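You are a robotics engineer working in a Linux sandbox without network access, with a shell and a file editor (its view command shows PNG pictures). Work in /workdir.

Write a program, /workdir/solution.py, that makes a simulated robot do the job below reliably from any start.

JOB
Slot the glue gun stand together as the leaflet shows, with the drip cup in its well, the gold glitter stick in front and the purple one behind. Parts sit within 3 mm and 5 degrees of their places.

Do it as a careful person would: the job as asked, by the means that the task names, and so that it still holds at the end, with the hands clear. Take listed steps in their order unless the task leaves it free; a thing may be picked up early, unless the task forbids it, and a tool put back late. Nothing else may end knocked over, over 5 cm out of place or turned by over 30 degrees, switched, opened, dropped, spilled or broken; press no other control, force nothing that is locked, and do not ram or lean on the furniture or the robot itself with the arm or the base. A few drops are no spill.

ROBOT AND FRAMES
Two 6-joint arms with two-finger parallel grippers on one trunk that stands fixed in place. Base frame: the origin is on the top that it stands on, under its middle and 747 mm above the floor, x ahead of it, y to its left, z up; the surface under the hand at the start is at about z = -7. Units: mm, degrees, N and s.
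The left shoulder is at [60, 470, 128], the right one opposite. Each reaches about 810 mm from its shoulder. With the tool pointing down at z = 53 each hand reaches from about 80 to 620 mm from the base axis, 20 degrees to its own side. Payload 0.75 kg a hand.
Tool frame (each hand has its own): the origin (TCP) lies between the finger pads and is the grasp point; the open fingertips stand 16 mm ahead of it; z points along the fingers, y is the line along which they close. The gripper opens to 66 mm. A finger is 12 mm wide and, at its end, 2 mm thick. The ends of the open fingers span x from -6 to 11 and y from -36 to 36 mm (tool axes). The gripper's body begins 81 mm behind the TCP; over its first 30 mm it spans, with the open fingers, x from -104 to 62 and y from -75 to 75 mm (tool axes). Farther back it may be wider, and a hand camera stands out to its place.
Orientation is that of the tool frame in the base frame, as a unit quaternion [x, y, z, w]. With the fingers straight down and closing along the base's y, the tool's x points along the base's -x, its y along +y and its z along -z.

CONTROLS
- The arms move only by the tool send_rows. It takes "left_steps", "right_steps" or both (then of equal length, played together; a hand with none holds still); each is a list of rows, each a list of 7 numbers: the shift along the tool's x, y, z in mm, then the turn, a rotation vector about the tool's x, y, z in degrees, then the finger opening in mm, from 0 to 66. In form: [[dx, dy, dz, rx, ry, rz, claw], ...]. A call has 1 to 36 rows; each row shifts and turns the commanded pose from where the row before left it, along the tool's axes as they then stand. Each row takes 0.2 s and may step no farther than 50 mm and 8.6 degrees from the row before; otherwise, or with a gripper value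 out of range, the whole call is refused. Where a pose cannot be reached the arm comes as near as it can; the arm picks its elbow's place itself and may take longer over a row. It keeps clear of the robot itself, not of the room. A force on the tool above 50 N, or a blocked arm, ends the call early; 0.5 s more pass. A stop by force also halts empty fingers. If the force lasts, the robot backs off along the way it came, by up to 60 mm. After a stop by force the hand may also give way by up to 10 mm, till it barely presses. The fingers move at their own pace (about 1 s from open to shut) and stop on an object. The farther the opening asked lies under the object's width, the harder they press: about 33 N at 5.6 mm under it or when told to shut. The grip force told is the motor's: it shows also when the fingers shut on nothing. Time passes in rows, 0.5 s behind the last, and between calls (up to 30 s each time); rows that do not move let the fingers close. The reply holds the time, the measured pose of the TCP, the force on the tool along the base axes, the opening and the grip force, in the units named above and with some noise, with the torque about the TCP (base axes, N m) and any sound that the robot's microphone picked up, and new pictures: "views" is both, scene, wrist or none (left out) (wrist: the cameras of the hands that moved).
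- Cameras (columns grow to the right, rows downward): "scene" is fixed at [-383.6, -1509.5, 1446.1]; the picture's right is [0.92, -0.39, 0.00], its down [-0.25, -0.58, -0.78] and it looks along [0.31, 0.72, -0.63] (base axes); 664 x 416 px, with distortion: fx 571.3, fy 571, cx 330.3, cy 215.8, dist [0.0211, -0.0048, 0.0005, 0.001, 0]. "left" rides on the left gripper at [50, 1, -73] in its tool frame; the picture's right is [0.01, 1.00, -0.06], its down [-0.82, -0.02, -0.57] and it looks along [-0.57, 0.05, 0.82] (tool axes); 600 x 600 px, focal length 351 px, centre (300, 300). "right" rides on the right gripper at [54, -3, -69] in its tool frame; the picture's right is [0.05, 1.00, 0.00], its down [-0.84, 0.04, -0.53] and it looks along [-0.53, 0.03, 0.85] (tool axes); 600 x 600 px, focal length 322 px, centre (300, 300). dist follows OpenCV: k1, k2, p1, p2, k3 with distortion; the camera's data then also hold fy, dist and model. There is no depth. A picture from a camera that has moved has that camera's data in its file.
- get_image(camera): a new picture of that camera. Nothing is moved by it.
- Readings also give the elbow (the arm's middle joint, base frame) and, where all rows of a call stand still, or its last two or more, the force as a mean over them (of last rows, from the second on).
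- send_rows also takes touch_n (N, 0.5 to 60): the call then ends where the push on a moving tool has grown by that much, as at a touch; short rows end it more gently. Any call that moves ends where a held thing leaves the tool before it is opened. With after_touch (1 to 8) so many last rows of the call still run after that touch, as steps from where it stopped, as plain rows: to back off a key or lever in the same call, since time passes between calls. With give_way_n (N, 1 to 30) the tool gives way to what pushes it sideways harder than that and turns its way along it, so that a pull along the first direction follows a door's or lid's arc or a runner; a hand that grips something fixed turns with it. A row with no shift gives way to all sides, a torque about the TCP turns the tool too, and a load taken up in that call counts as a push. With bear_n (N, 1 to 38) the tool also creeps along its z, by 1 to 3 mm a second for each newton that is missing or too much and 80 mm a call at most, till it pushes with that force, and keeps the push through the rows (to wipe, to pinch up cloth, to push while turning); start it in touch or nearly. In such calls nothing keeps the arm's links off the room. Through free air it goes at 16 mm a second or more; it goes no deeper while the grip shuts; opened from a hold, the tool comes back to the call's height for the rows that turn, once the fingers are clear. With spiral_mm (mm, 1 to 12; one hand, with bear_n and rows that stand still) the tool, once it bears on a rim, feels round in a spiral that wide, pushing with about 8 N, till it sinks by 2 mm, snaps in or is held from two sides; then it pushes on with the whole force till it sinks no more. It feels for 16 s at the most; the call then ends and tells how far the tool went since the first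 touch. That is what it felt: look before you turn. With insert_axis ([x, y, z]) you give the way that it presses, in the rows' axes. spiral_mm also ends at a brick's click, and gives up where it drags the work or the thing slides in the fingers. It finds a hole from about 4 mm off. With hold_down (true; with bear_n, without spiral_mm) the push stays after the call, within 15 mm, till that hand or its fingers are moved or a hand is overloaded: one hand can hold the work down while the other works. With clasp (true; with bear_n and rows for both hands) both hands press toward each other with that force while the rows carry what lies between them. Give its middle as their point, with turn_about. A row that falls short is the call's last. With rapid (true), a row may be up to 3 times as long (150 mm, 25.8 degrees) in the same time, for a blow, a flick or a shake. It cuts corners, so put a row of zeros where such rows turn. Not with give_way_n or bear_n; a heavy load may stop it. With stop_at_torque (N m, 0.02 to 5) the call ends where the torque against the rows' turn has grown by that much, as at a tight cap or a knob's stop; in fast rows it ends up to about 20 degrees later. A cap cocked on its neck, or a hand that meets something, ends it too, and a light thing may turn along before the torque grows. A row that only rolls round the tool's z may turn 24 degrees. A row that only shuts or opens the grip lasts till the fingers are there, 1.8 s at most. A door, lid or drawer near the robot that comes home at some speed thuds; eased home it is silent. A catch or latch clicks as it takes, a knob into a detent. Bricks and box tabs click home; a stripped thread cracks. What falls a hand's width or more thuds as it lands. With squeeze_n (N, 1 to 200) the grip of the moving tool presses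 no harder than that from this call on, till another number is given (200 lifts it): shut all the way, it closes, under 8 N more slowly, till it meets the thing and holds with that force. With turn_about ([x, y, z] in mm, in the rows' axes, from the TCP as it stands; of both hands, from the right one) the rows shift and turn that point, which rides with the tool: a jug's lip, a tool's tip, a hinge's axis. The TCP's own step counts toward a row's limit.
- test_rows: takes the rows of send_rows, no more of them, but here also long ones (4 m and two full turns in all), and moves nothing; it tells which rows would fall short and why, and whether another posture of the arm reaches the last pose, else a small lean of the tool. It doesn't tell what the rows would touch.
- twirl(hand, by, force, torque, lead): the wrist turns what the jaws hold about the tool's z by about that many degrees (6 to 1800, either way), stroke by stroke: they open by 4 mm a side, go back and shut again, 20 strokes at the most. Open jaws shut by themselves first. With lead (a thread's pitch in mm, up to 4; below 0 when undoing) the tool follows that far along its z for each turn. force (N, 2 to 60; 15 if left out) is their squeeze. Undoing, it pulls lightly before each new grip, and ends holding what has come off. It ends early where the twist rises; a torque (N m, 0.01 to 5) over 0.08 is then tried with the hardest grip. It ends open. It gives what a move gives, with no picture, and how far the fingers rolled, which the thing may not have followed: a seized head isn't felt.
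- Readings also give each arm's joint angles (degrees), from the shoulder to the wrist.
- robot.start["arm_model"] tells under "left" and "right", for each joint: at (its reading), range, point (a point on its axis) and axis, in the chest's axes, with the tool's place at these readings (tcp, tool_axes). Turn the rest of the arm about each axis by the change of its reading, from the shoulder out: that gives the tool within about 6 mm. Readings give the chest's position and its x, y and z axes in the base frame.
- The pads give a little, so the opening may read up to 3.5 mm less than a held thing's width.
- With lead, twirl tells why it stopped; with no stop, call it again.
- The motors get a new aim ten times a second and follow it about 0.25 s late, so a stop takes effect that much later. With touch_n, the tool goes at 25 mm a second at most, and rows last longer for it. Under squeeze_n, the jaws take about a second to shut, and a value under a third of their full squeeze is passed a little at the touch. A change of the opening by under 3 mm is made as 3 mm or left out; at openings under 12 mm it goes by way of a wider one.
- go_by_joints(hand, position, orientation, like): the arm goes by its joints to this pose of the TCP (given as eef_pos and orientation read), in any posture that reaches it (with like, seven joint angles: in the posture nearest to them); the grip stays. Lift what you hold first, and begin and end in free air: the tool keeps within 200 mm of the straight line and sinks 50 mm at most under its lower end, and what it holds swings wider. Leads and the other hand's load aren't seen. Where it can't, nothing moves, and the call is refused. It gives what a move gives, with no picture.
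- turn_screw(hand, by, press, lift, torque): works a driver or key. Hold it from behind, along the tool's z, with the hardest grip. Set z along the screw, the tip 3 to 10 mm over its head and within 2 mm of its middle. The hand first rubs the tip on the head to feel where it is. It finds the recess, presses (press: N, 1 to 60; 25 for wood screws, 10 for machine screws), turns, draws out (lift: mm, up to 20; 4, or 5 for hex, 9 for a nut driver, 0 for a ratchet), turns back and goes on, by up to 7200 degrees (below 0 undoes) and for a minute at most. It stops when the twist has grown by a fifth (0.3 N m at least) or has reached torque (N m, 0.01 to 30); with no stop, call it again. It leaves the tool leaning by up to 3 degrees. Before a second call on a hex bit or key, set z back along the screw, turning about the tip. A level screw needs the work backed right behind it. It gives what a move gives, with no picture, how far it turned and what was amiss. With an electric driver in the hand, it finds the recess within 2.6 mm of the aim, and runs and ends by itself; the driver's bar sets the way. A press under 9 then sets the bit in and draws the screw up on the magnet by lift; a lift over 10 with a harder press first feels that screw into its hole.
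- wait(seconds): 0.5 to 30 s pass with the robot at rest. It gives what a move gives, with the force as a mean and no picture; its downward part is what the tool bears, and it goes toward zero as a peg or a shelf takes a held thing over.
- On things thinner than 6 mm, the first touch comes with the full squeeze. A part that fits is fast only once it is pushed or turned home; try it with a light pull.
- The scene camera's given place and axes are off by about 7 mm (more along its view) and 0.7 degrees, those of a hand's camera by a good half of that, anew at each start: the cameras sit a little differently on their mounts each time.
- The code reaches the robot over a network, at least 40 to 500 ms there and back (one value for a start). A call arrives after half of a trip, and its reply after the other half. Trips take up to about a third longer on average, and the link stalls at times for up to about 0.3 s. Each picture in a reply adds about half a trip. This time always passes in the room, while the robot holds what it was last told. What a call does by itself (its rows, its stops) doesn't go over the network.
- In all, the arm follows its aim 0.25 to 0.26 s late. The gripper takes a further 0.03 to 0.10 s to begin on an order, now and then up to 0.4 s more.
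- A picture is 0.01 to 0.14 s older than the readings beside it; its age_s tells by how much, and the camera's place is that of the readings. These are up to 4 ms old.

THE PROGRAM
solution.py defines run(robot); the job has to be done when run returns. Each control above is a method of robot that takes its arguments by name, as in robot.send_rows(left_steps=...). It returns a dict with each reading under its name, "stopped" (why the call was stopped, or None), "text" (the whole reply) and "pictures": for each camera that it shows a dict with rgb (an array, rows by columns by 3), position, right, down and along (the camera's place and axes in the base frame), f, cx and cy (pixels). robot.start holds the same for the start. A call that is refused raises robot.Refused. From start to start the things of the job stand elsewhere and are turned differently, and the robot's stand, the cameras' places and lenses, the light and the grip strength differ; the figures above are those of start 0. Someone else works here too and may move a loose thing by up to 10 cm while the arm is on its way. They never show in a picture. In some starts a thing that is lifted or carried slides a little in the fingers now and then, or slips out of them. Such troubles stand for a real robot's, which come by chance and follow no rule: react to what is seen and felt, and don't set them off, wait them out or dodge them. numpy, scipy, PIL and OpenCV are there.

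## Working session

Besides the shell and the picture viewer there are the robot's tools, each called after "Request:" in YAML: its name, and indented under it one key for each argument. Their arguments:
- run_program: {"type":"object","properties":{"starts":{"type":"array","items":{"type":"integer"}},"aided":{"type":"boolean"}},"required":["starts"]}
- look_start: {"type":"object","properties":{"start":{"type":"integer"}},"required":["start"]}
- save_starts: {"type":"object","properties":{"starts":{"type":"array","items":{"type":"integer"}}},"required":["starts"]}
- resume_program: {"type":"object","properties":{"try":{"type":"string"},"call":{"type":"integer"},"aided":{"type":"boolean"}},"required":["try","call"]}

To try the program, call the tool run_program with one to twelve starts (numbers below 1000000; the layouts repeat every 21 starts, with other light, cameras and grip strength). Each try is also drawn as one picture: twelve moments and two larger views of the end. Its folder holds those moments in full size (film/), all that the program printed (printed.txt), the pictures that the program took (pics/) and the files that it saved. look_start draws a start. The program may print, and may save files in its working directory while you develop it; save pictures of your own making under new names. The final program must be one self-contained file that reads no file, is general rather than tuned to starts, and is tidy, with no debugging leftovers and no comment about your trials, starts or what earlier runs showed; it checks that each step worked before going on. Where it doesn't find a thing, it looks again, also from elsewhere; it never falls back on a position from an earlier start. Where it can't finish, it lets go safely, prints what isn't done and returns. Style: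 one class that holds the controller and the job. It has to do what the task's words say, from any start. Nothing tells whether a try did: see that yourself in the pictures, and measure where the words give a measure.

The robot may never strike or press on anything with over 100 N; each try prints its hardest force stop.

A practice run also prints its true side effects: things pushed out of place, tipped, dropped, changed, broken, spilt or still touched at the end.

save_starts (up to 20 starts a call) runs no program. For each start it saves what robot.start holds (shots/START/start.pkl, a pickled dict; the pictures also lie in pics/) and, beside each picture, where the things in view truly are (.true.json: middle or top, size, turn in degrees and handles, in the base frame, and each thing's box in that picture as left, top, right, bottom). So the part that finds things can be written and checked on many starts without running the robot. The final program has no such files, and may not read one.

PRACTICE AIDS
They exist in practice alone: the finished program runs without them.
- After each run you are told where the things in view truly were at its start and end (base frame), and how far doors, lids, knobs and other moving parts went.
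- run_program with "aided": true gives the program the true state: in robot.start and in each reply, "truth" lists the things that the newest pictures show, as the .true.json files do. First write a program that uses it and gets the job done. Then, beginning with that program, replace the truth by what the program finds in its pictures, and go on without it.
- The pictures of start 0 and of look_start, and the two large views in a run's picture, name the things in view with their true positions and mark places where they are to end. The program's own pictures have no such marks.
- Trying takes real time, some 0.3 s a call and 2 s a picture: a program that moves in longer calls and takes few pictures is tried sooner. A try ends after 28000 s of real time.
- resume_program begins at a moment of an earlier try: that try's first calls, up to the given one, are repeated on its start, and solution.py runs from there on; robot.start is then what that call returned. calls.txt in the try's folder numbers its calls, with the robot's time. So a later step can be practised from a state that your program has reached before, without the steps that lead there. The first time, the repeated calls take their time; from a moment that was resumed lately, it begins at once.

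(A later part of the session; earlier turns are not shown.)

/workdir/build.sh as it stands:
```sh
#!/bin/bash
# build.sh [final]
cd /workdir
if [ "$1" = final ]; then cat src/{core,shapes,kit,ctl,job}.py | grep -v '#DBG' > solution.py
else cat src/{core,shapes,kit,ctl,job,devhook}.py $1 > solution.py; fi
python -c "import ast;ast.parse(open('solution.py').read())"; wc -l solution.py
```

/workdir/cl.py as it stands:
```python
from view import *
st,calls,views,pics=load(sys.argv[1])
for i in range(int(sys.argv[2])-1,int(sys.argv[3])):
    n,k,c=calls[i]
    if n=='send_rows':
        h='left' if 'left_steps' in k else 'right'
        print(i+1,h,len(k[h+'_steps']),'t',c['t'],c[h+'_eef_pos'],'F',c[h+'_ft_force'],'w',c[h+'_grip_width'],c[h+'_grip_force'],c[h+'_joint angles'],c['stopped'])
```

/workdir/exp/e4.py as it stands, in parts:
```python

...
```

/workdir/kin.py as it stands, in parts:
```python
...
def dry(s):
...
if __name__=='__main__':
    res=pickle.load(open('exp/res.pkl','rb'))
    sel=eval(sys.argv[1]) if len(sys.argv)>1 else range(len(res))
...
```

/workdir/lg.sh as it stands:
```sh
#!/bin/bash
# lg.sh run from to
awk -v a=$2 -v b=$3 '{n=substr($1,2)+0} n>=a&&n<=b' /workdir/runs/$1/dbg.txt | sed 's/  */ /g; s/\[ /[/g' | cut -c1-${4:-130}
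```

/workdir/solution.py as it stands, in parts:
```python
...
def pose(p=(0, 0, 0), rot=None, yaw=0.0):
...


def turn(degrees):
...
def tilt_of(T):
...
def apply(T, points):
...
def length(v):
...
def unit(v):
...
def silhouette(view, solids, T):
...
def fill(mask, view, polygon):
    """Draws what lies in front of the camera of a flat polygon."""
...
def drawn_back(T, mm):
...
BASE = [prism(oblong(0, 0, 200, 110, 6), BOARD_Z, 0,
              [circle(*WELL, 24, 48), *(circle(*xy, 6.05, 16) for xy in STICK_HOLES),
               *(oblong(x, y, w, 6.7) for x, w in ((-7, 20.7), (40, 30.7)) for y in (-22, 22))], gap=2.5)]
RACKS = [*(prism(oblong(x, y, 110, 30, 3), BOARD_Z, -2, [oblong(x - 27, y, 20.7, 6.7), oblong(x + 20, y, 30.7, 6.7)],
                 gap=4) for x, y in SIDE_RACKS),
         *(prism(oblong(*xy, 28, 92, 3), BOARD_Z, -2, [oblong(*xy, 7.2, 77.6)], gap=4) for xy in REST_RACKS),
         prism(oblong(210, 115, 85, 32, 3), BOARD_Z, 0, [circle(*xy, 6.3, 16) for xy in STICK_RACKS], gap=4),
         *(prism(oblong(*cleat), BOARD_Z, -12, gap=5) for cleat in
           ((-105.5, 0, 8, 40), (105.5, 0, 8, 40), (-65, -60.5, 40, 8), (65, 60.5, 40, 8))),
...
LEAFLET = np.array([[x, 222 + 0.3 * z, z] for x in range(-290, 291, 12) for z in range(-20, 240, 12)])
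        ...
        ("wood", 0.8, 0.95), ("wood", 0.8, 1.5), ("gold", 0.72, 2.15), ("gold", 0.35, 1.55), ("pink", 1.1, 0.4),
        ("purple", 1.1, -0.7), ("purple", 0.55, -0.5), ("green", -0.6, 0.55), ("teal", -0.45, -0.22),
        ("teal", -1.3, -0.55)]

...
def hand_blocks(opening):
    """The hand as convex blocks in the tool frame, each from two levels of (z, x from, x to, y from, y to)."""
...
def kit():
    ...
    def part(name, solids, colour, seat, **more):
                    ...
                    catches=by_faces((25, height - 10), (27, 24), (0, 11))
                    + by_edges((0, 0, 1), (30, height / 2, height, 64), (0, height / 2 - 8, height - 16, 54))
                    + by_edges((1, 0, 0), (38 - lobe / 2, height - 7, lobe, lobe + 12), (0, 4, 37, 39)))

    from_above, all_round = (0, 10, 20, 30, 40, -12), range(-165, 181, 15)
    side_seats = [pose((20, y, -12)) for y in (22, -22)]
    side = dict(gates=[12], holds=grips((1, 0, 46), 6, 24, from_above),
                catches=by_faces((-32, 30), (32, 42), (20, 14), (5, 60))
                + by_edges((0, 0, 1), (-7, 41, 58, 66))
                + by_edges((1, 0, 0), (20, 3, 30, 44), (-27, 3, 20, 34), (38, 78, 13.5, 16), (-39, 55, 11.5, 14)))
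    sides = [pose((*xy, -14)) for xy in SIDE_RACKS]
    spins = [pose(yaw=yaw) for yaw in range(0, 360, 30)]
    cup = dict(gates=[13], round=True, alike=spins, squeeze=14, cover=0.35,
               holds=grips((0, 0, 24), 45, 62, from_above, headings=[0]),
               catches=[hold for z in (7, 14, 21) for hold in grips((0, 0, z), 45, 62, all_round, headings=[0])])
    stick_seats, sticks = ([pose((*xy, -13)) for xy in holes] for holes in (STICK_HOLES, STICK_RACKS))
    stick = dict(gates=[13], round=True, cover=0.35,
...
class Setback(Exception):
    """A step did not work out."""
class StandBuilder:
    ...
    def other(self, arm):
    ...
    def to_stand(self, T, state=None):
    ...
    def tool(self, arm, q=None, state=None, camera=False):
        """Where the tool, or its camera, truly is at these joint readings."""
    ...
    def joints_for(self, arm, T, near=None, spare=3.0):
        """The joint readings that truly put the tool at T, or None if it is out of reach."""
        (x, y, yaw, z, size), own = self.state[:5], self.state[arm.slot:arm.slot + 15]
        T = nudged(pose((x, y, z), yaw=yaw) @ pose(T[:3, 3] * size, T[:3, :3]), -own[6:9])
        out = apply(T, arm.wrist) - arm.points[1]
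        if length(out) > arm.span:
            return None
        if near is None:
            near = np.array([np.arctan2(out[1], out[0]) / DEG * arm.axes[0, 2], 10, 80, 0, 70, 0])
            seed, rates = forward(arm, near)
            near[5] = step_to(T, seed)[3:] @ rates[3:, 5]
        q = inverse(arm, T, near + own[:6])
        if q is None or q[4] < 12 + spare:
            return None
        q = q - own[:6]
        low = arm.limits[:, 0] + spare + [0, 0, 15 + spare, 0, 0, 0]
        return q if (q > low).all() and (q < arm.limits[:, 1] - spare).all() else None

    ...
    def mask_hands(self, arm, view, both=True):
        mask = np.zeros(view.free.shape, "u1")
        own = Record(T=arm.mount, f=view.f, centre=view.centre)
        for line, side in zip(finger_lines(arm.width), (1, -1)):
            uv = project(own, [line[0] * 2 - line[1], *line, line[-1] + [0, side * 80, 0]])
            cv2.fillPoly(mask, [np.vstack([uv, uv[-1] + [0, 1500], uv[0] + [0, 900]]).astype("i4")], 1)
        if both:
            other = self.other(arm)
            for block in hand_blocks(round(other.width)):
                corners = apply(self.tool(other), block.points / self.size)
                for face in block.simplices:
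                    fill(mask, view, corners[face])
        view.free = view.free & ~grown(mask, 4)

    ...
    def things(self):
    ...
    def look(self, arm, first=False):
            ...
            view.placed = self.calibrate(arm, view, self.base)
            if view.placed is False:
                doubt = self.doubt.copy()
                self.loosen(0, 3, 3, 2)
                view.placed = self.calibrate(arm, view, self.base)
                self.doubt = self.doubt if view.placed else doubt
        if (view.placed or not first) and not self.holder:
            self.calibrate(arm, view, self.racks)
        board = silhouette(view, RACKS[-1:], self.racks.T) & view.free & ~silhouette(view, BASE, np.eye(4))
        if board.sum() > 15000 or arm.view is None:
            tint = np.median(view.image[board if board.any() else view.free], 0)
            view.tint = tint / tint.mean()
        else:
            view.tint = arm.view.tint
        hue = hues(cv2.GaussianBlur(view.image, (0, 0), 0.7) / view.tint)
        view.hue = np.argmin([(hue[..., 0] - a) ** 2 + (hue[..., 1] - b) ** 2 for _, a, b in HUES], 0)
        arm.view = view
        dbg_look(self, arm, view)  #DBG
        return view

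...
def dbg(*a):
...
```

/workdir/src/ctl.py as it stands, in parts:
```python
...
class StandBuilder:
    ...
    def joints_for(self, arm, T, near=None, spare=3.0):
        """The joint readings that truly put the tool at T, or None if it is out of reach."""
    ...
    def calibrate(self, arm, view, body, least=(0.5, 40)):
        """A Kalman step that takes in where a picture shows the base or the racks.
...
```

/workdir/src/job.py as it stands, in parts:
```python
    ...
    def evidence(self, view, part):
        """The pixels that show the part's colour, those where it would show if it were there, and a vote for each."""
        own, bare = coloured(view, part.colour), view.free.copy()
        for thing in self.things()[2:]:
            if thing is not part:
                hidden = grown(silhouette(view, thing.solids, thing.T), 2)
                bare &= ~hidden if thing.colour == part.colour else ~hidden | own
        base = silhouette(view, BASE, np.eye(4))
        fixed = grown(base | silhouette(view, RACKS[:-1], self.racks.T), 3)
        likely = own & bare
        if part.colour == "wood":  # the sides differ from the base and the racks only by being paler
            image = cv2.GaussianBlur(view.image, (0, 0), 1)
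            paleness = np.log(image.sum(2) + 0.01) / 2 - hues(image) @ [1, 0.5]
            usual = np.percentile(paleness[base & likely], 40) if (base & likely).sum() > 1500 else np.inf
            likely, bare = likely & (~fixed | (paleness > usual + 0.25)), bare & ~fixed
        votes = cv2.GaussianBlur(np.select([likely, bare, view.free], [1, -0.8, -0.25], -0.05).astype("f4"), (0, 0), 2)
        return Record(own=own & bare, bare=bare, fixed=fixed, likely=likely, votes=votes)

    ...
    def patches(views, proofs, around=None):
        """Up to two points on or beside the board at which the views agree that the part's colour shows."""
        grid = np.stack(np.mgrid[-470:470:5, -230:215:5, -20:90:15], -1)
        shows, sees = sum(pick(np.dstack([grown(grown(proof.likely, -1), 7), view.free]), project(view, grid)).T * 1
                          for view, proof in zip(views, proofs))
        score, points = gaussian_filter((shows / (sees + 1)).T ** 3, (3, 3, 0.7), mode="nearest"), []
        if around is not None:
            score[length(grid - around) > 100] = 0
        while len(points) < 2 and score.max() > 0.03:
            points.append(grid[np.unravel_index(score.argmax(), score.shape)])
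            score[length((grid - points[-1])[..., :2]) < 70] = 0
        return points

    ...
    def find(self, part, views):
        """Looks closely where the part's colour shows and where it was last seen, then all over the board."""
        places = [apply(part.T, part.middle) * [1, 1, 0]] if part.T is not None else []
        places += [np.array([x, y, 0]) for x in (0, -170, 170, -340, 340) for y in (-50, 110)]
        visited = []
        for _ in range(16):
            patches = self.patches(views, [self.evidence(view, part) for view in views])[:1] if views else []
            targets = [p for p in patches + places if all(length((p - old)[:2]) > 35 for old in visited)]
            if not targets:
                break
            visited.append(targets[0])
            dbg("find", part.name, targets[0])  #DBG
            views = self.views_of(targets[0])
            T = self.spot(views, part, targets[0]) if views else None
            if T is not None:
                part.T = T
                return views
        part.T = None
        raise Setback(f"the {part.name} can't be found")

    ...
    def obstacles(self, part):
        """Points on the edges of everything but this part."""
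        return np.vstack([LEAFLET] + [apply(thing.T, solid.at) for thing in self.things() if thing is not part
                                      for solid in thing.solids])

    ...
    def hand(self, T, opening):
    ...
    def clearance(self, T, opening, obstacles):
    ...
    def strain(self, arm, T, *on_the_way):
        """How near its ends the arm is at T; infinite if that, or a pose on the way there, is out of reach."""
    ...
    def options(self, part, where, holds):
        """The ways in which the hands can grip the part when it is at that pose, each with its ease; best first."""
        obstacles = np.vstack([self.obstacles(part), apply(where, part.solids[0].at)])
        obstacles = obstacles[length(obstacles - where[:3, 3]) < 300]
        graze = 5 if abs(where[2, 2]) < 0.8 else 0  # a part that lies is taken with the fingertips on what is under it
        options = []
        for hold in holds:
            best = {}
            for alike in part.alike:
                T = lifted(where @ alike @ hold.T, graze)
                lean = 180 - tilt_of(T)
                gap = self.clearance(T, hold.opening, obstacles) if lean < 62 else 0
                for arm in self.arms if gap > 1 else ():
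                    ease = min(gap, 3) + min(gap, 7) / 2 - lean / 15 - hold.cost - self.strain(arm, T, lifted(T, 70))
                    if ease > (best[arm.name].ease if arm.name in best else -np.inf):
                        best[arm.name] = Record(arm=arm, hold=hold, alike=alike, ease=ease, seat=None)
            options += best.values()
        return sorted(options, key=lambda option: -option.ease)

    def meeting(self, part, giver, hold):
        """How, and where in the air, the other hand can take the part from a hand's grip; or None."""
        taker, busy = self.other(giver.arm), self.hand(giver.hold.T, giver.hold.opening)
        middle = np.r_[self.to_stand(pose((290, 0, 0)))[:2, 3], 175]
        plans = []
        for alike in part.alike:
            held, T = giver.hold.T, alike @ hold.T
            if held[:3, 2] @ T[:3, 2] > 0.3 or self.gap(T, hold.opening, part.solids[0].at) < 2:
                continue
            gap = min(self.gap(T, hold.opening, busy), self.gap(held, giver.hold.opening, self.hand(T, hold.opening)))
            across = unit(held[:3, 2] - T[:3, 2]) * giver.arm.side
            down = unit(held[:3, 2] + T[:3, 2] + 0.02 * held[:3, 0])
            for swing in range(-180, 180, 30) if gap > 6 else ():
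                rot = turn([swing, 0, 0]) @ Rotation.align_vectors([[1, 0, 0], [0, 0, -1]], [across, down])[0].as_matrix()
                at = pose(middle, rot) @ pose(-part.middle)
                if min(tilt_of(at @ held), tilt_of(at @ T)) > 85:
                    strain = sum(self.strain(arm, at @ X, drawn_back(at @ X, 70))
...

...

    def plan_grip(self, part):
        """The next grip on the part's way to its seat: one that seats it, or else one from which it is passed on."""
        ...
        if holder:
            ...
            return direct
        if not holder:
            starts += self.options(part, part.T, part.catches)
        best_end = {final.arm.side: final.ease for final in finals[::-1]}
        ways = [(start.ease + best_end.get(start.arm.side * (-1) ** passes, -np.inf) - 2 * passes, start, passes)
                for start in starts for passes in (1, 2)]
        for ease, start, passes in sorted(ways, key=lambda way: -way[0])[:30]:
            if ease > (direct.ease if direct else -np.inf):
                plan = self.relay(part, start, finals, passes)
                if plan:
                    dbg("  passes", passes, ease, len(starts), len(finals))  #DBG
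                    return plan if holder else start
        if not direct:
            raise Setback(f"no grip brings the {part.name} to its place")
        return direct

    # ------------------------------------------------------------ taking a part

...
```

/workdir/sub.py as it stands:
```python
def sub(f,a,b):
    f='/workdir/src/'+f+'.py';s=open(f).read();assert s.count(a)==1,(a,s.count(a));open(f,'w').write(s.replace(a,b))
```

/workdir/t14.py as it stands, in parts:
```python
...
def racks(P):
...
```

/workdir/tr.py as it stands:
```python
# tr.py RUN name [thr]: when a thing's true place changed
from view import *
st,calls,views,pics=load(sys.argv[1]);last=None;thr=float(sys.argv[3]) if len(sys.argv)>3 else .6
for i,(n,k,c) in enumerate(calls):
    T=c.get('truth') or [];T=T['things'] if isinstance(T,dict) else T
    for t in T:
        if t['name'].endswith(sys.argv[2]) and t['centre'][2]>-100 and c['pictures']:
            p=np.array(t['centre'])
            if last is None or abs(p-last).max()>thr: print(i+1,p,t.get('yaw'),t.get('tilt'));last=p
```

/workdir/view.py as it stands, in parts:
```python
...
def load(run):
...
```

```bash
cd /workdir && cat > /tmp/e.py <<'EOF'
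from sub import sub
sub('ctl','if length(out) > arm.span:','if length(out) > arm.span or out[0] < 0 or length(out[:2]) < 140:')
sub('ctl','''            other = self.other(arm)
            for block in hand_blocks(round(other.width)):
                corners = apply(self.tool(other), block.points / self.size)
                for face in block.simplices:
                    fill(mask, view, corners[face])''','''            other, eye = self.other(arm), view.T[:3, 3]
            for block in hand_blocks(round(other.width)):
                corners = apply(self.tool(other), block.points / self.size)
                behind_part = other.part and length(corners.mean(0) - eye) > length(self.tool(other)[:3, 3] - eye) + 4
                for face in () if behind_part else block.simplices:
                    fill(mask, view, corners[face])''')
sub('ctl','''        board = silhouette(view, RACKS[-1:], self.racks.T) & view.free & ~silhouette(view, BASE, np.eye(4))
''','''        board = silhouette(view, RACKS[-1:], self.racks.T) & view.free
        for thing in self.things():
            board &= ~silhouette(view, [solid for solid in thing.solids if solid is not RACKS[-1]], thing.T)
''')
sub('shapes','''("green", -0.6, 0.55), ("teal", -0.45, -0.22),
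        ("teal", -1.3, -0.55)]''','''("green", -0.6, 0.55), ("green", -0.7, 0.35),
        ("teal", -0.45, -0.22), ("teal", -1.3, -0.55)]''')
sub('shapes','''PAD = ''','''TRUNK = np.array([[70, y, z] for y in range(-380, 381, 20) for z in range(0, 200, 20)])  # in the robot's frame
PAD = ''')
sub('job','''        return np.vstack([LEAFLET] + [apply(thing.T, solid.at) for thing in self.things() if thing is not part
                                      for solid in thing.solids])''','''        edges = [apply(thing.T, solid.at) for thing in self.things() if thing is not part for solid in thing.solids]
        return np.vstack(edges + [LEAFLET, apply(self.to_stand(np.eye(4)), TRUNK / self.size)])''')
sub('job','''        likely = own & bare
''','''        beyond = view.free & ~silhouette(view, RACKS[-1:], self.racks.T)
        likely = own & bare & ~(beyond & ((own & beyond).sum() > 0.2 * beyond.sum() + 4000))  # not a like table top
''')
sub('job','-230:215:5','-190:195:5')
sub('job','''        places = [apply(part.T, part.middle) * [1, 1, 0]] if part.T is not None else []
        places += [np.array([x, y, 0]) for x in (0, -170, 170, -340, 340) for y in (-50, 110)]
''','''        last = [apply(part.T, part.middle) * [1, 1, 0]] if part.T is not None else []
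        places = [np.array([x, y, 0]) for x in (0, -170, 170, -340, 340) for y in (-50, 110)]
''')
sub('job','for p in patches + places if','for p in last + patches + places if')
sub('job',"where the part's colour shows and where it was last seen, then","where the part was last seen and where its colour shows, then")
sub('job','if gap > 1 else ()','if gap > 0.4 else ()')
sub('kit','(-7, 41, 58, 66))','(-7, 41, 58, 66), (-44, 34, 45, 59))')
s=open('src/job.py').read()
i=s.index('    def meeting(self');k=s.index('    def plan_grip')
s=s[:i]+'''    def meeting(self, part, giver, hold, obstacles):
        """How, and where in the air, the other hand can best take the part from a hand's grip; or None."""
        taker, held, plans = self.other(giver.arm), giver.hold.T, []
        for alike in part.alike:
            T = alike @ hold.T
            if held[:3, 2] @ T[:3, 2] < 0.3 and self.gap(T, hold.opening, part.solids[0].at) > 2:
                pairs = itertools.permutations([(held, giver.hold.opening), (T, hold.opening)])
                gap = min(self.gap(*one, np.vstack([self.hand(drawn_back(X, mm), opening) for mm in (0, 10, 25)]))
                          for one, (X, opening) in pairs)
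                plans += [Record(arm=taker, hold=hold, alike=alike, seat=None, ease=min(gap, 15))] * int(gap > 5)
        best = None
        for plan in sorted(plans, key=lambda plan: -plan.ease)[:8]:
            T = plan.alike @ hold.T
            axes = unit(held[:3, 2] - T[:3, 2]) * giver.arm.side, unit(held[:3, 2] + T[:3, 2] + 0.02 * held[:3, 0])
            rot = Rotation.align_vectors([[1, 0, 0], [0, 0, -1]], axes)[0].as_matrix()
            for swing, height in itertools.product(range(-180, 180, 30), (190, 250)):
                middle = np.r_[self.to_stand(pose((300, 0, 0)))[:2, 3], height]
                at = pose(middle, turn([swing, 0, 0]) @ rot) @ pose(-part.middle)
                hands = [(giver.arm, at @ held), (taker, at @ T)]
                lean = 180 - min(tilt_of(X) for _, X in hands)
                ease = plan.ease - max(lean - 60, 0) / 8 - height / 100
                if lean < 95 and (not best or ease > best.ease):
                    ease -= sum(self.strain(arm, X, drawn_back(X, 70)) for arm, X in hands)
                    if ease > (best.ease if best else -20) and all(
                            self.clearance(drawn_back(X, mm), 66, obstacles) > 25 for _, X in hands for mm in (0, 60, 120)):
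                        best = Record(**{**vars(plan), "at": at, "ease": ease})
        return best

    def relay(self, part, giver, finals, passes, obstacles):
        """The first of so many passes from hand to hand that end in one of the final grips, or None."""
        if passes == 1:
            targets = [final for final in finals if final.arm is not giver.arm]
        else:
            targets = [Record(hold=hold) for hold in part.catches if hold.width == part.holds[0].width]
            targets.sort(key=lambda target: abs(target.hold.T[:3, 2] @ giver.hold.T[:3, 2] + 0.3))
        plans = []
        for target in targets:
            plan = self.meeting(part, giver, target.hold, obstacles)
            after = plan and (target if passes == 1 else self.relay(part, plan, finals, 1, obstacles))
            if after:
                plan.seat = part.seat @ target.alike if passes == 1 else None
                plan.ease = min(plan.ease, after.ease)
                plans.append(plan)
                if plan.ease > 7:
                    break
        return max(plans, key=lambda plan: plan.ease, default=None)

'''+s[k:]
i=s.index('        if not holder:\n            starts +=');k=s.index('    # ------------------------------------------------------------ taking')
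s=s[:i]+'''        if not holder:
            starts += self.options(part, part.T, part.catches)
        best, ease, obstacles = direct, direct.ease if direct else -np.inf, self.obstacles(part)
        ends = {final.arm.side: min(final.ease, 7) for final in finals[::-1]}
        ways = [(start.ease - 2 * passes + ends.get(start.arm.side * (-1) ** passes, -np.inf), start, passes)
                for start in starts for passes in (1, 2)]
        for hope, start, passes in sorted(ways, key=lambda way: -way[0])[:16]:
            plan = hope > ease + 1.5 and self.relay(part, start, finals, passes, obstacles)
            if plan and start.ease - 2 * passes + plan.ease > ease:
                best, ease = plan if holder else start, start.ease - 2 * passes + plan.ease
                dbg("  passes", passes, ease, len(starts), len(finals))  #DBG
        if not best:
            raise Setback(f"no grip brings the {part.name} to its place")
        return best

'''+s[k:]
open('src/job.py','w').write(s)
import pickle
from solution import *
res=pickle.load(open('exp/res.pkl','rb'))[:42]
res.append((2,0,pose([-180.45,51.3,-14.69],turn([-89.1,13.,-13.06]))));res.append((10,3,pose([98.42,8.31,3.61],turn([-83.58,83.6,-58.48]))))
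pickle.dump(res,open('exp/res.pkl','wb'))
EOF
PYTHONPATH=. python /tmp/e.py && ./build.sh && (python kin.py '[3,5,6,7,12,14,16,17,21]' > /tmp/k1 & python kin.py '[23,26,29,31,33,35,37,42,43]' > /tmp/k2; wait; cat /tmp/k1 /tmp/k2)
```

```text
Traceback (most recent call last):
  File "/tmp/e.py", line 109, in <module>
    from solution import *
  File "/workdir/solution.py", line 5, in <module>
    import cv2
ModuleNotFoundError: No module named 'cv2'
```

```bash
cd /workdir && echo $PYTHONPATH; tail -5 /tmp/e.py > e_.py && python e_.py && ./build.sh && (python kin.py '[3,5,6,7,12,14,16,17,21]' > /tmp/k1 2>&1 & python kin.py '[23,26,29,31,33,35,37,42,43]' > /tmp/k2 2>&1; wait; cat /tmp/k1 /tmp/k2)
```

```text
1445 solution.py
Still running in the background as job /tmp/bash_jobs.1000/8028b45cf746 (pid 5083).
```

```bash
cd /workdir && kill -INT $(pgrep -f kin.py); sleep 2; kill -- -$(cat /tmp/bash_jobs.1000/8028b45cf746/pid); cat /tmp/k1 /tmp/k2 | cut -c1-150 | head -30; timeout 300 python -u kin.py '[3,5,7,14,16]'
```

```text
23 10 nozzle [-31. -85.   2.] t90 v 3 l4/w50(4) r53/w6(4) ok gap10 take:1201>let_go:1218>withdraw:711 4s
26 10 gold s [79. 11.  8.] t84 v 3 r6/w11(6) l58/w11(6) r75/w11(6) ok gap26  470s
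29 15 back s [-40. -23.   3.] t90 v 3 l0/w20(2) r52/w6(6) ok gap25  3s
Traceback (most recent call last):
  File "/workdir/kin.py", line 37, in <module>
    try: j.place(p);j.clear_hands();r='ok'
         ~~~~~~~^^^
  File "/workdir/solution.py", line 1357, in place
    plan = self.plan_grip(part)
  File "/workdir/solution.py", line 1153, in plan_grip
    plan = hope > ease + 1.5 and self.relay(part, start, finals, passes, obstacles)
                                 ~~~~~~~~~~^^^^^^^^^^^^^^^^^^^^^^^^^^^^^^^^^^^^^^^^
  File "/workdir/solution.py", line 1123, in relay
    after = plan and (target if passes == 1 else self.relay(part, plan, finals, 1, obstacles))
                                                 ~~~~~~~~~~^^^^^^^^^^^^^^^^^^^^^^^^^^^^^^^^^^
  File "/workdir/solution.py", line 1122, in relay
    plan = self.meeting(part, giver, target.hold, obstacles)
  File "/workdir/solution.py", line 1107, in meeting
    ease -= sum(self.strain(arm, X, drawn_back(X, 70)) for arm, X in hands)
            ~~~^^^^^^^^^^^^^^^^^^^^^^^^^^^^^^^^^^^^^^^^^^^^^^^^^^^^^^^^^^^^
  File "/workdir/solution.py", line 1107, in <genexpr>
    ease -= sum(self.strain(arm, X, drawn_back(X, 70)) for arm, X in hands)
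                ~~~~~~~~~~~^^^^^^^^^^^^^^^^^^^^^^^^^^^
  File "/workdir/solution.py", line 1062, in strain
    if q is None or not self.reaches(arm, *on_the_way):
                        ~~~~~~~~~~~~^^^^^^^^^^^^^^^^^^
  File "/workdir/solution.py", line 625, in reaches
    return all(self.joints_for(arm, T, spare=5) is not None for T in poses)
  File "/workdir/solution.py", line 625, in <genexpr>
    return all(self.joints_for(arm, T, spare=5) is not None for T in poses)
3 0 barrel [ 53. 125.  11.] t180 v 3 r0/w6(5) l58/w6(6) r37/w6(6) ok gap13  43s
```

```bash
cd /workdir && cat > t20.py <<'EOF'
from kin import *
res=pickle.load(open('exp/res.pkl','rb'))
s,i,T=res[29];j=dry(s);p=j.parts[i];p.T=T
fin=j.options(p,p.seat,p.holds);print([(f.arm.name[0],round(f.ease,1)) for f in fin])
st=j.options(p,T,p.catches)[0];ob=j.obstacles(p)
for f in fin[:6]:
    t=time.time();m=j.meeting(p,st,f.hold,ob)
    if m: print(m.ease,time.time()-t,m.at[:3,3],j.joints_for(st.arm,m.at@st.hold.T),j.joints_for(m.arm,m.at@m.alike@f.hold.T))
EOF
timeout 100 python t20.py
```

```text
[('r', np.float64(6.5)), ('r', np.float64(5.8)), ('r', np.float64(5.7)), ('l', np.float64(5.2)), ('r', np.float64(5.2)), ('l', np.float64(4.5)), ('r', np.float64(4.3)), ('l', np.float64(3.8)), ('r', np.float64(3.7)), ('r', np.float64(3.2)), ('r', np.float64(3.0)), ('r', np.float64(2.9)), ('r', np.float64(2.0)), ('l', np.float64(1.8))]
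```

```bash
cd /workdir && cat > e_.py <<'EOF'
from sub import sub
sub('job','if plan.ease > 7:','if plan.ease > 3.5 or len(plans) > 2:')
sub('job','if final.arm is not giver.arm]\n','if final.arm is not giver.arm][:6]\n')
sub('job','key=lambda plan: -plan.ease)[:8]:','key=lambda plan: -plan.ease)[:4]:')
sub('job','for target in targets:','for target in targets[:40]:')
EOF
python e_.py && ./build.sh && (timeout 400 python -u kin.py '[3,5,6,7,12,14,16,17,21]' > /tmp/k1 2>&1 & timeout 400 python -u kin.py '[23,26,29,31,33,35,37,42,43]' > /tmp/k2 2>&1; wait; cat /tmp/k1 /tmp/k2 | cut -c1-160)
```

```text
1445 solution.py
3 0 barrel [ 53. 125.  11.] t180 v 3 r0/w6(5) l52/w6(5) r43/w6(5) ok gap11 take:1201>let_go:1214 2s
5 0 gold s [146. 104. -12.] t90 v 3 r0/w11(6) l45/w11(6) r86/w11(6) ok gap21  11s
6 0 purple [149.  38. -13.] t90 v 3 r0/w11(5) l45/w11(6) r86/w11(6) ok gap21  13s
7 2 back s [-108. -108.  -16.] t91 v 2 l1/w30(0) r45/w6(6) ok gap23  1s
12 2 gold s [143.  13. -17.] t84 v 3 r6/w11(0) l56/w11(5) ok gap24  4s
14 9 back s [ -3. -88.  -7.] t107 v 3 l3/w20(1) r53/w6(6) ok gap25  2s
16 9 nozzle [152.  -9.  -7.] t71 v 3 r19/w28(-0) l52/w6(2) r70/w6(2) ok gap1 take:1189>creep:719>go:706 7s
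17 9 barrel [217. -19.  -4.] t67 v 3 r7/w24(1) l52/w6(6) r64/w6(6) ok gap8 take:1201>let_go:1214 9s
21 10 back s [-156.  -35.   27.] t90 v 3 l0/w6(5) r45/w6(6) ok gap17  2s
23 10 nozzle [-31. -85.   2.] t90 v 3 l4/w50(4) r53/w6(4) ok gap10 take:1201>let_go:1218>withdraw:711 2s
26 10 gold s [79. 11.  8.] t84 v 3 r9/w11(5) l58/w11(6) r77/w11(6) ok gap10 take:1201>let_go:1214 9s
29 15 back s [-40. -23.   3.] t90 v 3 l0/w20(2) r52/w6(6) ok gap25  2s
31 15 barrel [152. -14.  -6.] t72 v 3 r3/w24(1) l58/w6(4) r85/w6(4) ok gap14  9s
33 15 gold s [ -13. -116.  -13.] t79 v 3 l4/w11(5) r50/w11(6) ok gap14  3s
35 18 back s [-175.  -99.  -10.] t106 v 3 l16/w30(-1) r52/w6(6) ok gap21  2s
37 18 nozzle [  48. -176.   -2.] t180 v 2 r0/w6(5) l53/w6(5) r37/w6(5) ok gap11 take:1201>let_go:1214 9s
42 2 back s [-168.   93.  -15.] t90 v 3 l0/w11(-0) r52/w6(4) ok gap11 take:1189>creep:719>go:706 1s
43 10 barrel [125.   8.  -6.] t110 v 3 r20/w40(3) no grip brings the barrel rest to its place @plan_grip:1158 gap40  3s
```

```bash
cd /workdir && cat > e_.py <<'EOF'
from sub import sub
sub('job','''        plans = []
        for target in targets[:40]:
            plan = self.meeting(part, giver, target.hold, obstacles)
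            after = plan and (target if passes == 1 else self.relay(part, plan, finals, 1, obstacles))
''','''        meetings, plans = ((self.meeting(part, giver, target.hold, obstacles), target) for target in targets), []
        for plan, target in itertools.islice(filter(all, meetings), 20):
            after = target if passes == 1 else self.relay(part, plan, finals, 1, obstacles)
''')
sub('job','for mm in (0, 10, 25)]','for mm in (0, 12, 25, 45)]')
sub('job','''        if not best:
            raise Setback(f"no grip brings the {part.name} to its place")
        return best
''','''        if not best and (holder or not starts):
            raise Setback(f"no grip brings the {part.name} to its place")
        return best or starts[0]
''')
EOF
python e_.py && ./build.sh && (timeout 400 python -u kin.py '[5,16,17]' > /tmp/k1 2>&1 & timeout 400 python -u kin.py '[31,43]' > /tmp/k2 2>&1; wait; cat /tmp/k1 /tmp/k2 | cut -c1-160); ./build.sh exp/e4.py
```

```text
1444 solution.py
5 0 gold s [146. 104. -12.] t90 v 3 r0/w11(6) l45/w11(6) r86/w11(6) ok gap21  11s
16 9 nozzle [152.  -9.  -7.] t71 v 3 r19/w28(-0) l52/w6(2) r70/w6(2) ok gap1 take:1188>creep:719>go:706 8s
17 9 barrel [217. -19.  -4.] t67 v 3 r7/w24(1) l52/w6(6) r64/w6(6) ok gap8 take:1200>let_go:1213 9s
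31 15 barrel [152. -14.  -6.] t72 v 3 r3/w24(1) l58/w6(4) r85/w6(4) ok gap14  9s
43 10 barrel [125.   8.  -6.] t110 v 3 r20/w40(3) l52/w6(5) r43/w6(5) ok gap11 take:1200>let_go:1213 5s
1471 solution.py
```

Request:
run_program:
  starts: [2,9,15,13]
  aided: true

```text
start 2: the program ran to its end; ended at 709 s after 466 calls; force stops 0; side effects: none; picture: runs/016_start2/film.png
truly, at the start (base frame, mm): stand side middle [255.0, 217.0, 43.0], turned -94.0 degrees; stand side middle [335.0, 211.0, 43.0], turned -94.0 degrees; nozzle rest middle [236.0, -265.0, 22.0], turned 173.0 degrees; barrel rest middle [252.0, -196.0, 25.0], turned 180.0 degrees; drip cup middle [371.0, 18.0, 11.0], turned -88.0 degrees; gold glitter stick middle [378.0, -182.0, 49.0], turned -5.0 degrees; purple glitter stick middle [375.0, -227.0, 49.0], turned 71.0 degrees; stand base middle [283.0, -1.0, 7.0], turned -94.0 degrees; glue gun stand project board middle [320.0, -3.0, 3.0], turned -94.0 degrees; glue gun stand leaflet middle [588.0, -56.0, 123.0], turned -94.0 degrees; white-potted succulent middle [573.0, -406.0, 43.0], turned 172.0 degrees
truly, at the end (base frame, mm): stand side middle [262.0, -18.0, 45.0], turned -94.0 degrees; stand side middle [303.0, -21.0, 45.0], turned -94.0 degrees; nozzle rest middle [284.0, 8.0, 54.0], turned 176.0 degrees; barrel rest middle [280.0, -45.0, 76.0], turned -4.0 degrees; drip cup middle [288.0, 59.0, 16.0], turned -171.0 degrees; gold glitter stick middle [250.0, -78.0, 50.0], turned -23.0 degrees; purple glitter stick middle [307.0, -82.0, 50.0], turned 164.0 degrees; stand base middle [283.0, -1.0, 7.0], turned -94.0 degrees; glue gun stand project board middle [320.0, -3.0, 3.0], turned -94.0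 degrees; yellow t-shirt middle [283.0, 557.0, 25.0], its own corners (two of the hem, then the upper outer ends) [[221.0, 536.0, -8.0], [275.0, 580.0, -8.0], [387.0, 539.0, -8.0], [304.0, 516.0, -9.0]], the middle of its top edge [297.0, 534.0, 67.0], 17% lying open; white-potted succulent middle [573.0, -406.0, 43.0], turned 172.0 degrees; glue gun stand leaflet middle [588.0, -56.0, 123.0], turned -94.0 degrees
dropped
dropped
dropped
the left hand was stopped
dropped
dropped

start 9: the program ran to its end; ended at 949 s after 510 calls; force stops 0; side effects: none; picture: runs/016_start9/film.png
truly, at the start (base frame, mm): stand side middle [304.0, 177.0, 43.0], turned -93.0 degrees; stand side middle [384.0, 172.0, 43.0], turned -93.0 degrees; nozzle rest middle [301.0, -242.0, 22.0], turned -179.0 degrees; barrel rest middle [299.0, -290.0, 29.0], turned 177.0 degrees; drip cup middle [461.0, 37.0, 11.0], turned -83.0 degrees; gold glitter stick middle [431.0, -224.0, 50.0], turned -158.0 degrees; purple glitter stick middle [428.0, -269.0, 50.0], turned 61.0 degrees; stand base middle [333.0, -42.0, 7.0], turned -93.0 degrees; glue gun stand project board middle [371.0, -44.0, 3.0], turned -93.0 degrees; glue gun stand leaflet middle [641.0, -9.0, 123.0], turned -95.0 degrees; grey-potted succulent middle [635.0, -474.0, 43.0], turned -32.0 degrees
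truly, at the end (base frame, mm): stand side middle [312.0, -61.0, 45.0], turned -94.0 degrees; stand side middle [353.0, -63.0, 45.0], turned -94.0 degrees; nozzle rest middle [334.0, -34.0, 54.0], turned -4.0 degrees; barrel rest middle [331.0, -89.0, 76.0], turned 176.0 degrees; drip cup middle [338.0, 17.0, 16.0], turned -93.0 degrees; gold glitter stick middle [300.0, -122.0, 51.0], turned -144.0 degrees; purple glitter stick middle [357.0, -125.0, 51.0], turned -41.0 degrees; cactus middle [96.0, 278.0, 71.0], turned -102.0 degrees; stand base middle [333.0, -43.0, 7.0], turned -94.0 degrees; glue gun stand project board middle [371.0, -44.0, 3.0], turned -93.0 degrees; yellow t-shirt middle [329.0, 515.0, 25.0], its own corners (two of the hem, then the upper outer ends) [[268.0, 494.0, -8.0], [321.0, 539.0, -8.0], [434.0, 498.0, -8.0], [351.0, 475.0, -9.0]], the middle of its top edge [343.0, 493.0, 67.0], 17% lying open; glue gun stand leaflet middle [641.0, -9.0, 123.0], turned -95.0 degrees
dropped
the back side can't be made out in the hand
dropped
dropped
the drip cup is not where it was
dropped
dropped
dropped

start 15: the program ran to its end; ended at 838 s after 476 calls; force stops 0; side effects: none; picture: runs/016_start15/film.png
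truly, at the start (base frame, mm): stand side middle [264.0, 183.0, 53.0], turned -88.0 degrees; stand side middle [347.0, 185.0, 53.0], turned -88.0 degrees; nozzle rest middle [305.0, -302.0, 35.0], turned -178.0 degrees; barrel rest middle [303.0, -229.0, 38.0], turned -178.0 degrees; drip cup middle [425.0, -11.0, 19.0], turned 96.0 degrees; gold glitter stick middle [435.0, -220.0, 60.0], turned -126.0 degrees; purple glitter stick middle [437.0, -267.0, 60.0], turned 8.0 degrees; stand base middle [316.0, -42.0, 15.0], turned -88.0 degrees; glue gun stand project board middle [355.0, -40.0, 11.0], turned -88.0 degrees; glue gun stand leaflet middle [629.0, -105.0, 130.0], turned -88.0 degrees; grey-potted succulent middle [664.0, 253.0, 50.0], turned 10.0 degrees
truly, at the end (base frame, mm): stand side middle [296.0, -63.0, 55.0], turned -88.0 degrees; stand side middle [339.0, -62.0, 55.0], turned -88.0 degrees; nozzle rest middle [316.0, -33.0, 65.0], turned -178.0 degrees; barrel rest middle [319.0, -90.0, 87.0], turned 1.0 degrees; drip cup middle [316.0, 19.0, 24.0], turned 119.0 degrees; gold glitter stick middle [290.0, -127.0, 61.0], turned -131.0 degrees; purple glitter stick middle [349.0, -126.0, 61.0], turned -7.0 degrees; stand base middle [317.0, -43.0, 15.0], turned -88.0 degrees; glue gun stand project board middle [355.0, -40.0, 11.0], turned -88.0 degrees; yellow t-shirt middle [260.0, 513.0, 33.0], its own corners (two of the hem, then the upper outer ends) [[201.0, 486.0, -1.0], [250.0, 535.0, -1.0], [366.0, 506.0, -1.0], [286.0, 475.0, -1.0]], the middle of its top edge [277.0, 492.0, 74.0], 17% lying open; glue gun stand leaflet middle [629.0, -105.0, 130.0], turned -88.0 degrees; grey-potted succulent middle [664.0, 253.0, 50.0], turned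 10.0 degrees
dropped
dropped
dropped
dropped
dropped
dropped
the purple stick is not where it was

start 13: the program ran to its end; ended at 1129 s after 613 calls; force stops 0; side effects: none; picture: runs/016_start13/film.png
truly, at the start (base frame, mm): stand side middle [282.0, 80.0, 46.0], turned -90.0 degrees; stand side middle [362.0, 80.0, 46.0], turned -90.0 degrees; nozzle rest middle [302.0, -362.0, 25.0], turned 180.0 degrees; barrel rest middle [307.0, -313.0, 32.0], turned -180.0 degrees; drip cup middle [426.0, 25.0, 14.0], turned -12.0 degrees; gold glitter stick middle [433.0, -309.0, 52.0], turned -117.0 degrees; purple glitter stick middle [433.0, -354.0, 52.0], turned 26.0 degrees; stand base middle [325.0, -135.0, 10.0], turned -90.0 degrees; glue gun stand project board middle [363.0, -135.0, 6.0], turned -90.0 degrees; glue gun stand leaflet middle [632.0, -125.0, 126.0], turned -89.0 degrees
truly, at the end (base frame, mm): stand side middle [306.0, -154.0, 48.0], turned -90.0 degrees; stand side middle [347.0, -154.0, 48.0], turned -90.0 degrees; nozzle rest middle [326.0, -125.0, 57.0], turned -179.0 degrees; barrel rest middle [326.0, -179.0, 79.0], turned -180.0 degrees; drip cup middle [327.0, -76.0, 19.0], turned -20.0 degrees; gold glitter stick middle [414.0, -453.0, 7.0], turned 111.0 degrees; purple glitter stick middle [355.0, -214.0, 53.0], turned 164.0 degrees; stand base middle [326.0, -135.0, 10.0], turned -90.0 degrees; glue gun stand project board middle [363.0, -135.0, 6.0], turned -90.0 degrees; yellow t-shirt middle [285.0, 421.0, 28.0], its own corners (two of the hem, then the upper outer ends) [[225.0, 396.0, -5.0], [275.0, 443.0, -5.0], [391.0, 410.0, -5.0], [309.0, 382.0, -6.0]], the middle of its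 top edge [301.0, 399.0, 70.0], 17% lying open; glue gun stand leaflet middle [632.0, -125.0, 126.0], turned -89.0 degrees
dropped
the back side can't be made out in the hand
the right hand was stopped
dropped
dropped
dropped
dropped
the gold stick is not where it was
the gold stick is not where it was
the gold stick is not where it was
the gold stick is not where it was
the gold stick is not where it was
giving up on the gold stick
dropped
```

```bash
cd /workdir && for s in 2 9 15 13; do echo == $s; grep -B4 -E "SETBACK" runs/016_start$s/dbg.txt | grep -vE "cal |creep|^--" | awk '{a[NR]=$0} /SETBACK/ && !/dropped/ {for(i=NR-3;i<=NR;i++) print a[i]}' | sed 's/  */ /g' | cut -c1-170 | head -14; done; ./lg.sh 016_start13 380 600 | grep -E "plan gold" | head -2
```

```text
== 2
[262] grip 41.00 [ 0.41 0.06 -2.56 -0.02 0.16 0.17] [-0.88 1.63 2.88]
[264] TEXT stopped in row 5 (left hand): the held thing left the tool; the commanded pose is now the measured one
[264] STOP left stopped in row 5 (left hand): the held thing left the tool; the commanded pose is now the measured one False [ 71.04 -29.7 -16.2 -0.1 0.77 50.66]
[264] SETBACK the left hand was stopped
== 9
[32] watch step [-10.57 0.06 -0.19 -0.82 -0.98 -0.49] sd [0.16 0.04 0.18 0.1 0.34 0.07]
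[32] confirm back side m0.24 n556 c0.66 [16.02 19.32 22.52] [-1.57 -8.95 -1.77] False
[32] watch step [-11.01 -2.06 -12.27 -1.65 -8.95 -1.63] sd [0.19 0.09 0.24 0.18 0.4 0.18]
[32] SETBACK the back side can't be made out in the hand
[317] look #80 left k0.941 board [-1.21 0.16 0.33]
[317] confirm drip cup m0.10 n132 c0.00 [-92.98 130.64 -18.67] [ 0.06 -0.31 49.88] False
[317] take step [ 0.49 -0.2 0.03 0.01 -0.03 -0. ]
[317] SETBACK the drip cup is not where it was
== 15
[421] look #120 left k0.981 board [-1.27 -0.88 0.09]
[421] confirm purple stick m0.29 n6 c0.88 [-16.7 -21.82 156.21] [ -1.19 -39.16 -0.46] False
[421] take step [ 2.35 1.08 0.42 -1.69 -2.52 -0. ]
[421] SETBACK the purple stick is not where it was
== 13
[33] watch step [-1.28 -0.44 0.15 4.03 -7.12 -1.14] sd [0.26 0.14 0.56 0.17 0.52 0.18]
[33] confirm back side m0.44 n498 c0.94 [22.39 23.27 14.18] [ 8.16 -6.98 0.89] False
[33] watch step [ -4.68 -6.13 -20.24 7.74 -6.9 0.8 ] sd [0.17 0.11 0.29 0.13 0.26 0.16]
[33] SETBACK the back side can't be made out in the hand
[62] plan back side left lean 57 (1, 0, 46) w 6 over final 2.54
[63] TEXT stopped in row 7 (right hand): the held thing left the tool; the commanded pose is now the measured one
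[63] STOP right stopped in row 7 (right hand): the held thing left the tool; the commanded pose is now the measured one False [140.3 -46.99 -54.65 -43.47 -10.2 -37.91]
[63] SETBACK the right hand was stopped
[469] look #124 left k0.936 board [ 0.33 -0.83 -0. ]
[469] confirm gold stick m0.45 n13 c0.84 [-118.3 -28.01 153.17] [ 56.38 0.49 -170.8 ] False
[469] take step [-0.01 0.32 -0.26 0.29 -0.95 -0. ]
[469] SETBACK the gold stick is not where it was
[475] look #125 left k0.936 board [ 0.33 -0.83 -0. ]
[475] confirm gold stick m0.47 n13 c0.86 [-118.36 -27.77 153.08] [ 56.31 0.66 -170.78] False
[431] plan gold stick right lean 0 (0, 0, 74) w 11 final 12.98
[455] plan gold stick right lean 0 (0, 0, 50) w 11 5.32
```

```bash
cd /workdir && ./lg.sh 016_start9 22 32 | grep -E "plan|look|DROP|confirm back" | cut -c1-130; python cl.py 016_start9 22 26 | cut -c1-100; ./lg.sh 016_start13 22 33 | grep -E "plan|look|DROP|confirm back" | cut -c1-130;  ./lg.sh 016_start13 34 63 | grep -E "plan|grip|watch" | cut -c1-130; ./lg.sh 016_start13 455 560 | grep -E "plan gold|take step" -B1 | grep -E "plan|confirm"| cut -c1-90; python view.py 016_start13 /tmp/a.png 124,125 0.6 2 && python view.py 016_start15 /tmp/b.png 120 0.6 1 && python -c "
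import cv2,numpy as np
cv2.imwrite('/tmp/m.png',np.hstack([cv2.imread('/tmp/a.png'),cv2.imread('/tmp/b.png')]))"
```

```text
[22] DROP back side [-61.9 26.95 34.26]
[31] look #8 right k0.942 board [-0.01 -0.06 0.02]
[32] look #9 left k0.942 board [-0.02 -0.06 0.02]
[32] confirm back side m0.28 n541 c0.50 [12.24 18.73 35.87] [-1.39 -0.84 -4.32] False
[32] confirm back side m0.36 n614 c0.44 [10.42 22.15 34.06] [-0.73 -0.99 -0.63] False
[32] confirm back side m0.24 n556 c0.66 [16.02 19.32 22.52] [-1.57 -8.95 -1.77] False
22 left 7 t 42.7 [365.4, 21.6, 97.2] F [-8.4, 10.4, -2.5] w 4.6 33.5 [51.0, 32.4, 0.0, 69.4, 14.0, 6
23 left 3 t 44.8 [365.9, 21.6, 97.0] F [2.1, -3.7, 2.0] w 11.6 0.1 [51.0, 32.5, 0.0, 69.1, 13.9, 68.
24 left 3 t 46.4 [366.2, 21.3, 96.9] F [5.5, -6.6, 3.7] w 4.6 33.0 [51.0, 32.5, 0.0, 69.2, 13.9, 68.
25 right 8 t 48.8 [276.8, -283.5, 277.1] F [-1.8, -1.0, -4.7] w 65.9 0.0 [41.4, -14.1, 0.0, 95.8, -1
26 right 4 t 50.4 [278.6, -279.1, 222.4] F [1.0, 0.2, 4.6] w 65.9 0.1 [41.9, -13.2, 0.0, 105.5, -1.1
[24] DROP back side [-79.4 30.42 29.06]
[32] look #8 left k0.936 board [0.07 -0.09 0.04]
[33] look #9 right k0.936 board [0.08 -0.09 0.03]
[33] confirm back side m0.22 n391 c0.48 [24.18 27.72 33.06] [4.6 -4.32 -3.31] False
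[33] confirm back side m0.24 n426 c0.49 [26.01 25.91 34.32] [4.46 -7.19 -1.05] False
[33] confirm back side m0.44 n498 c0.94 [22.39 23.27 14.18] [8.16 -6.98 0.89] False
[52] plan back side right lean 15 (20, 0, 3) w 30 0.27
[60] grip 26.90 [-0.61 1.03 3.9 0.32 0.1 0.08] [-0.77 0.19 11.15]
[62] watch step [0.27 0.28 0.48 -0.03 0.38 -0.02] sd [0.08 0.15 0.22 0.15 0.17 0.2 ]
[62] plan back side left lean 57 (1, 0, 46) w 6 over final 2.54
[455] plan gold stick right lean 0 (0, 0, 50) w 11 5.32
[457] confirm gold stick m0.83 n169 c0.88 [158.53 116.2 -11.6 ] [-127.92 0.84 125.9 ] True
[460] confirm gold stick m0.80 n156 c0.86 [159.18 116.14 -11.69] [-127.52 0.69 126.44] Tru
[465] plan gold stick left lean 52 (0, 0, 88) w 11 over 5.49
[469] confirm gold stick m0.45 n13 c0.84 [-118.3 -28.01 153.17] [56.38 0.49 -170.8 ] False
[471] plan gold stick left lean 52 (0, 0, 88) w 11 over 5.49
[475] confirm gold stick m0.47 n13 c0.86 [-118.36 -27.77 153.08] [56.31 0.66 -170.78] Fals
[494] plan gold stick right lean 1 (0, 0, 50) w 11 5.07
[496] confirm gold stick m0.86 n146 c0.88 [354.79 45.39 -12.08] [-83.62 59.26 84.77] True
[499] confirm gold stick m0.81 n156 c0.85 [354.92 45.29 -11.52] [-84.01 59.58 84.45] True
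[504] plan gold stick left lean 52 (0, 0, 88) w 11 over 5.50
[508] confirm gold stick m0.43 n11 c0.83 [-117.41 -29.52 149.46] [56.68 0.29 -170.7 ] Fals
[510] plan gold stick left lean 52 (0, 0, 88) w 11 over 5.50
[514] confirm gold stick m0.41 n11 c0.83 [-118.25 -29.03 150.81] [56.41 0.35 -170.88] Fals
[533] plan gold stick right lean 1 (0, 0, 50) w 11 5.02
[535] confirm gold stick m0.80 n169 c0.86 [353.79 45.41 -11.41] [-84.25 60.01 83.63] True
[538] confirm gold stick m0.82 n168 c0.88 [353.72 45.5 -10.87] [-84.51 60.27 83.37] True
[543] plan gold stick left lean 52 (0, 0, 88) w 11 over 5.50
[547] confirm gold stick m0.38 n9 c0.81 [-116.54 -29.41 149.21] [55.72 0.18 -170.8 ] False
```

View /tmp/m.png

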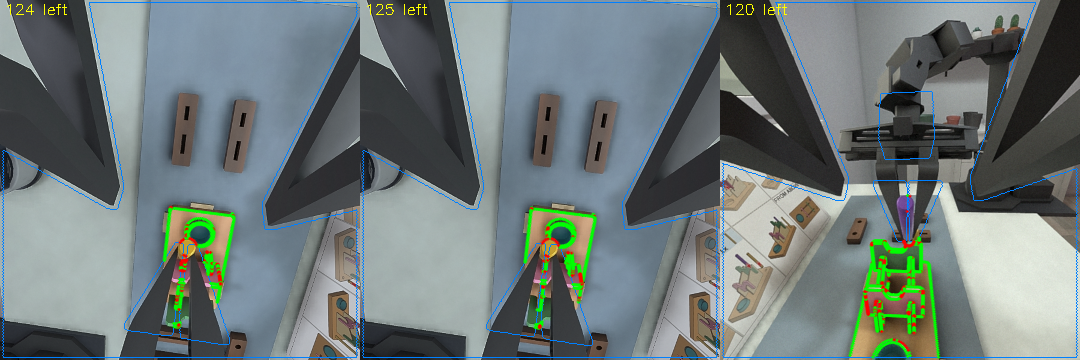

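```bash
cd /workdir && cat > e_.py <<'EOF'
from sub import sub
sub('job','if not (seen.match > 0.5 if giver else seen.good):','if not (seen.match > 0.5 or seen.count < 50 if giver else seen.good):')
sub('ctl','''        else:
            view.placed = self.calibrate(arm, view, self.base)
            if view.placed is False:
                doubt = self.doubt.copy()
                self.loosen(0, 3, 3, 2)
                view.placed = self.calibrate(arm, view, self.base)
                self.doubt = self.doubt if view.placed else doubt
        if (view.placed or not first) and not self.holder:
            self.calibrate(arm, view, self.racks)
''','''        else:
            view.placed = self.track(arm, view, self.base)
        if (view.placed or not first) and not self.holder:
            self.track(arm, view, self.racks)
''')
sub('ctl','''    def loosen(self, first''','''    def track(self, arm, view, body):
        """Calibrates on the base or the racks, allowing that they were pushed if they don't show where they were."""
        placed, doubt = self.calibrate(arm, view, body), self.doubt.copy()
        if placed is False:
            self.loosen(0 if body is self.base else 5, 4, 4, 2)
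            placed = self.calibrate(arm, view, body, (0.6, 100))
            self.doubt = self.doubt if placed else doubt
        return placed

    def loosen(self, first''')
EOF
python e_.py; python - <<'EOF'
import json,glob,re,numpy as np,collections
d=json.load(open('shots/3/pics/000_scene.true.json'));print(d.keys(),set(k for t in d['things'] for k in t))
for k in d:
    if k!='things': print(k,str(d[k])[:600])
C=collections.defaultdict(list)
for f in sorted(glob.glob('runs/01[456]_*/dbg.txt')):
    L=open(f).read().split('\n');c=collections.defaultdict(list)
    for a,b in zip(L,L[1:]):
        m=re.search(r'confirm (\w+ \w+) m(\S+) n(\d+) c(\S+)',a)
        if m and ('RESULT' in b or 'take step' in b) and float(m[2])>.5 and int(m[3])>40: c[m[1]].append((float(m[2]),float(m[4])))
    for k in c: C[k].append(np.min(c[k],0))
for k in C: print(k,'m',np.array(C[k])[:,0],'c',np.array(C[k])[:,1])
EOF
```

```text
dict_keys(['time_s', 'things']) {'size', 'foot_top_z', 'centre', 'name', 'yaw', 'tilt', 'box'}
time_s 0.0
back side m [0.78 0.76 0.77 0.73 0.8  0.68 0.68 0.71 0.66 0.66 0.73] c [0.8  0.78 0.81 0.79 0.81 0.87 0.79 0.7  0.8  0.77 0.8 ]
front side m [0.75 0.77 0.71 0.72 0.8  0.81 0.62 0.81 0.73 0.63 0.8 ] c [0.85 0.76 0.81 0.76 0.78 0.83 0.76 0.81 0.8  0.75 0.78]
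nozzle rest m [0.79 0.79 0.79 0.76 0.7  0.72 0.59 0.7  0.82 0.78] c [0.78 0.91 0.9  0.91 0.84 0.85 0.84 0.92 0.91 0.87]
barrel rest m [0.72 0.7  0.83 0.76 0.73 0.77 0.67 0.7  0.76 0.79] c [0.94 0.94 0.96 0.97 0.94 0.03 0.74 0.96 0.94 0.96]
drip cup m [0.79 0.75 0.77 0.8  0.77 0.83 0.75 0.78 0.66 0.76 0.68] c [0.76 0.65 0.89 0.73 0.84 0.78 0.74 0.82 0.75 0.74 0.69]
gold stick m [0.57 0.62 0.73 0.7  0.67 0.61 0.75 0.8  0.62 0.7  0.72] c [0.84 0.71 0.74 0.83 0.82 0.85 0.87 0.85 0.54 0.62 0.85]
purple stick m [0.66 0.67 0.75 0.73 0.66 0.66 0.66 0.7  0.63 0.51 0.71] c [0.83 0.85 0.91 0.87 0.86 0.79 0.73 0.9  0.86 0.66 0.88]
```

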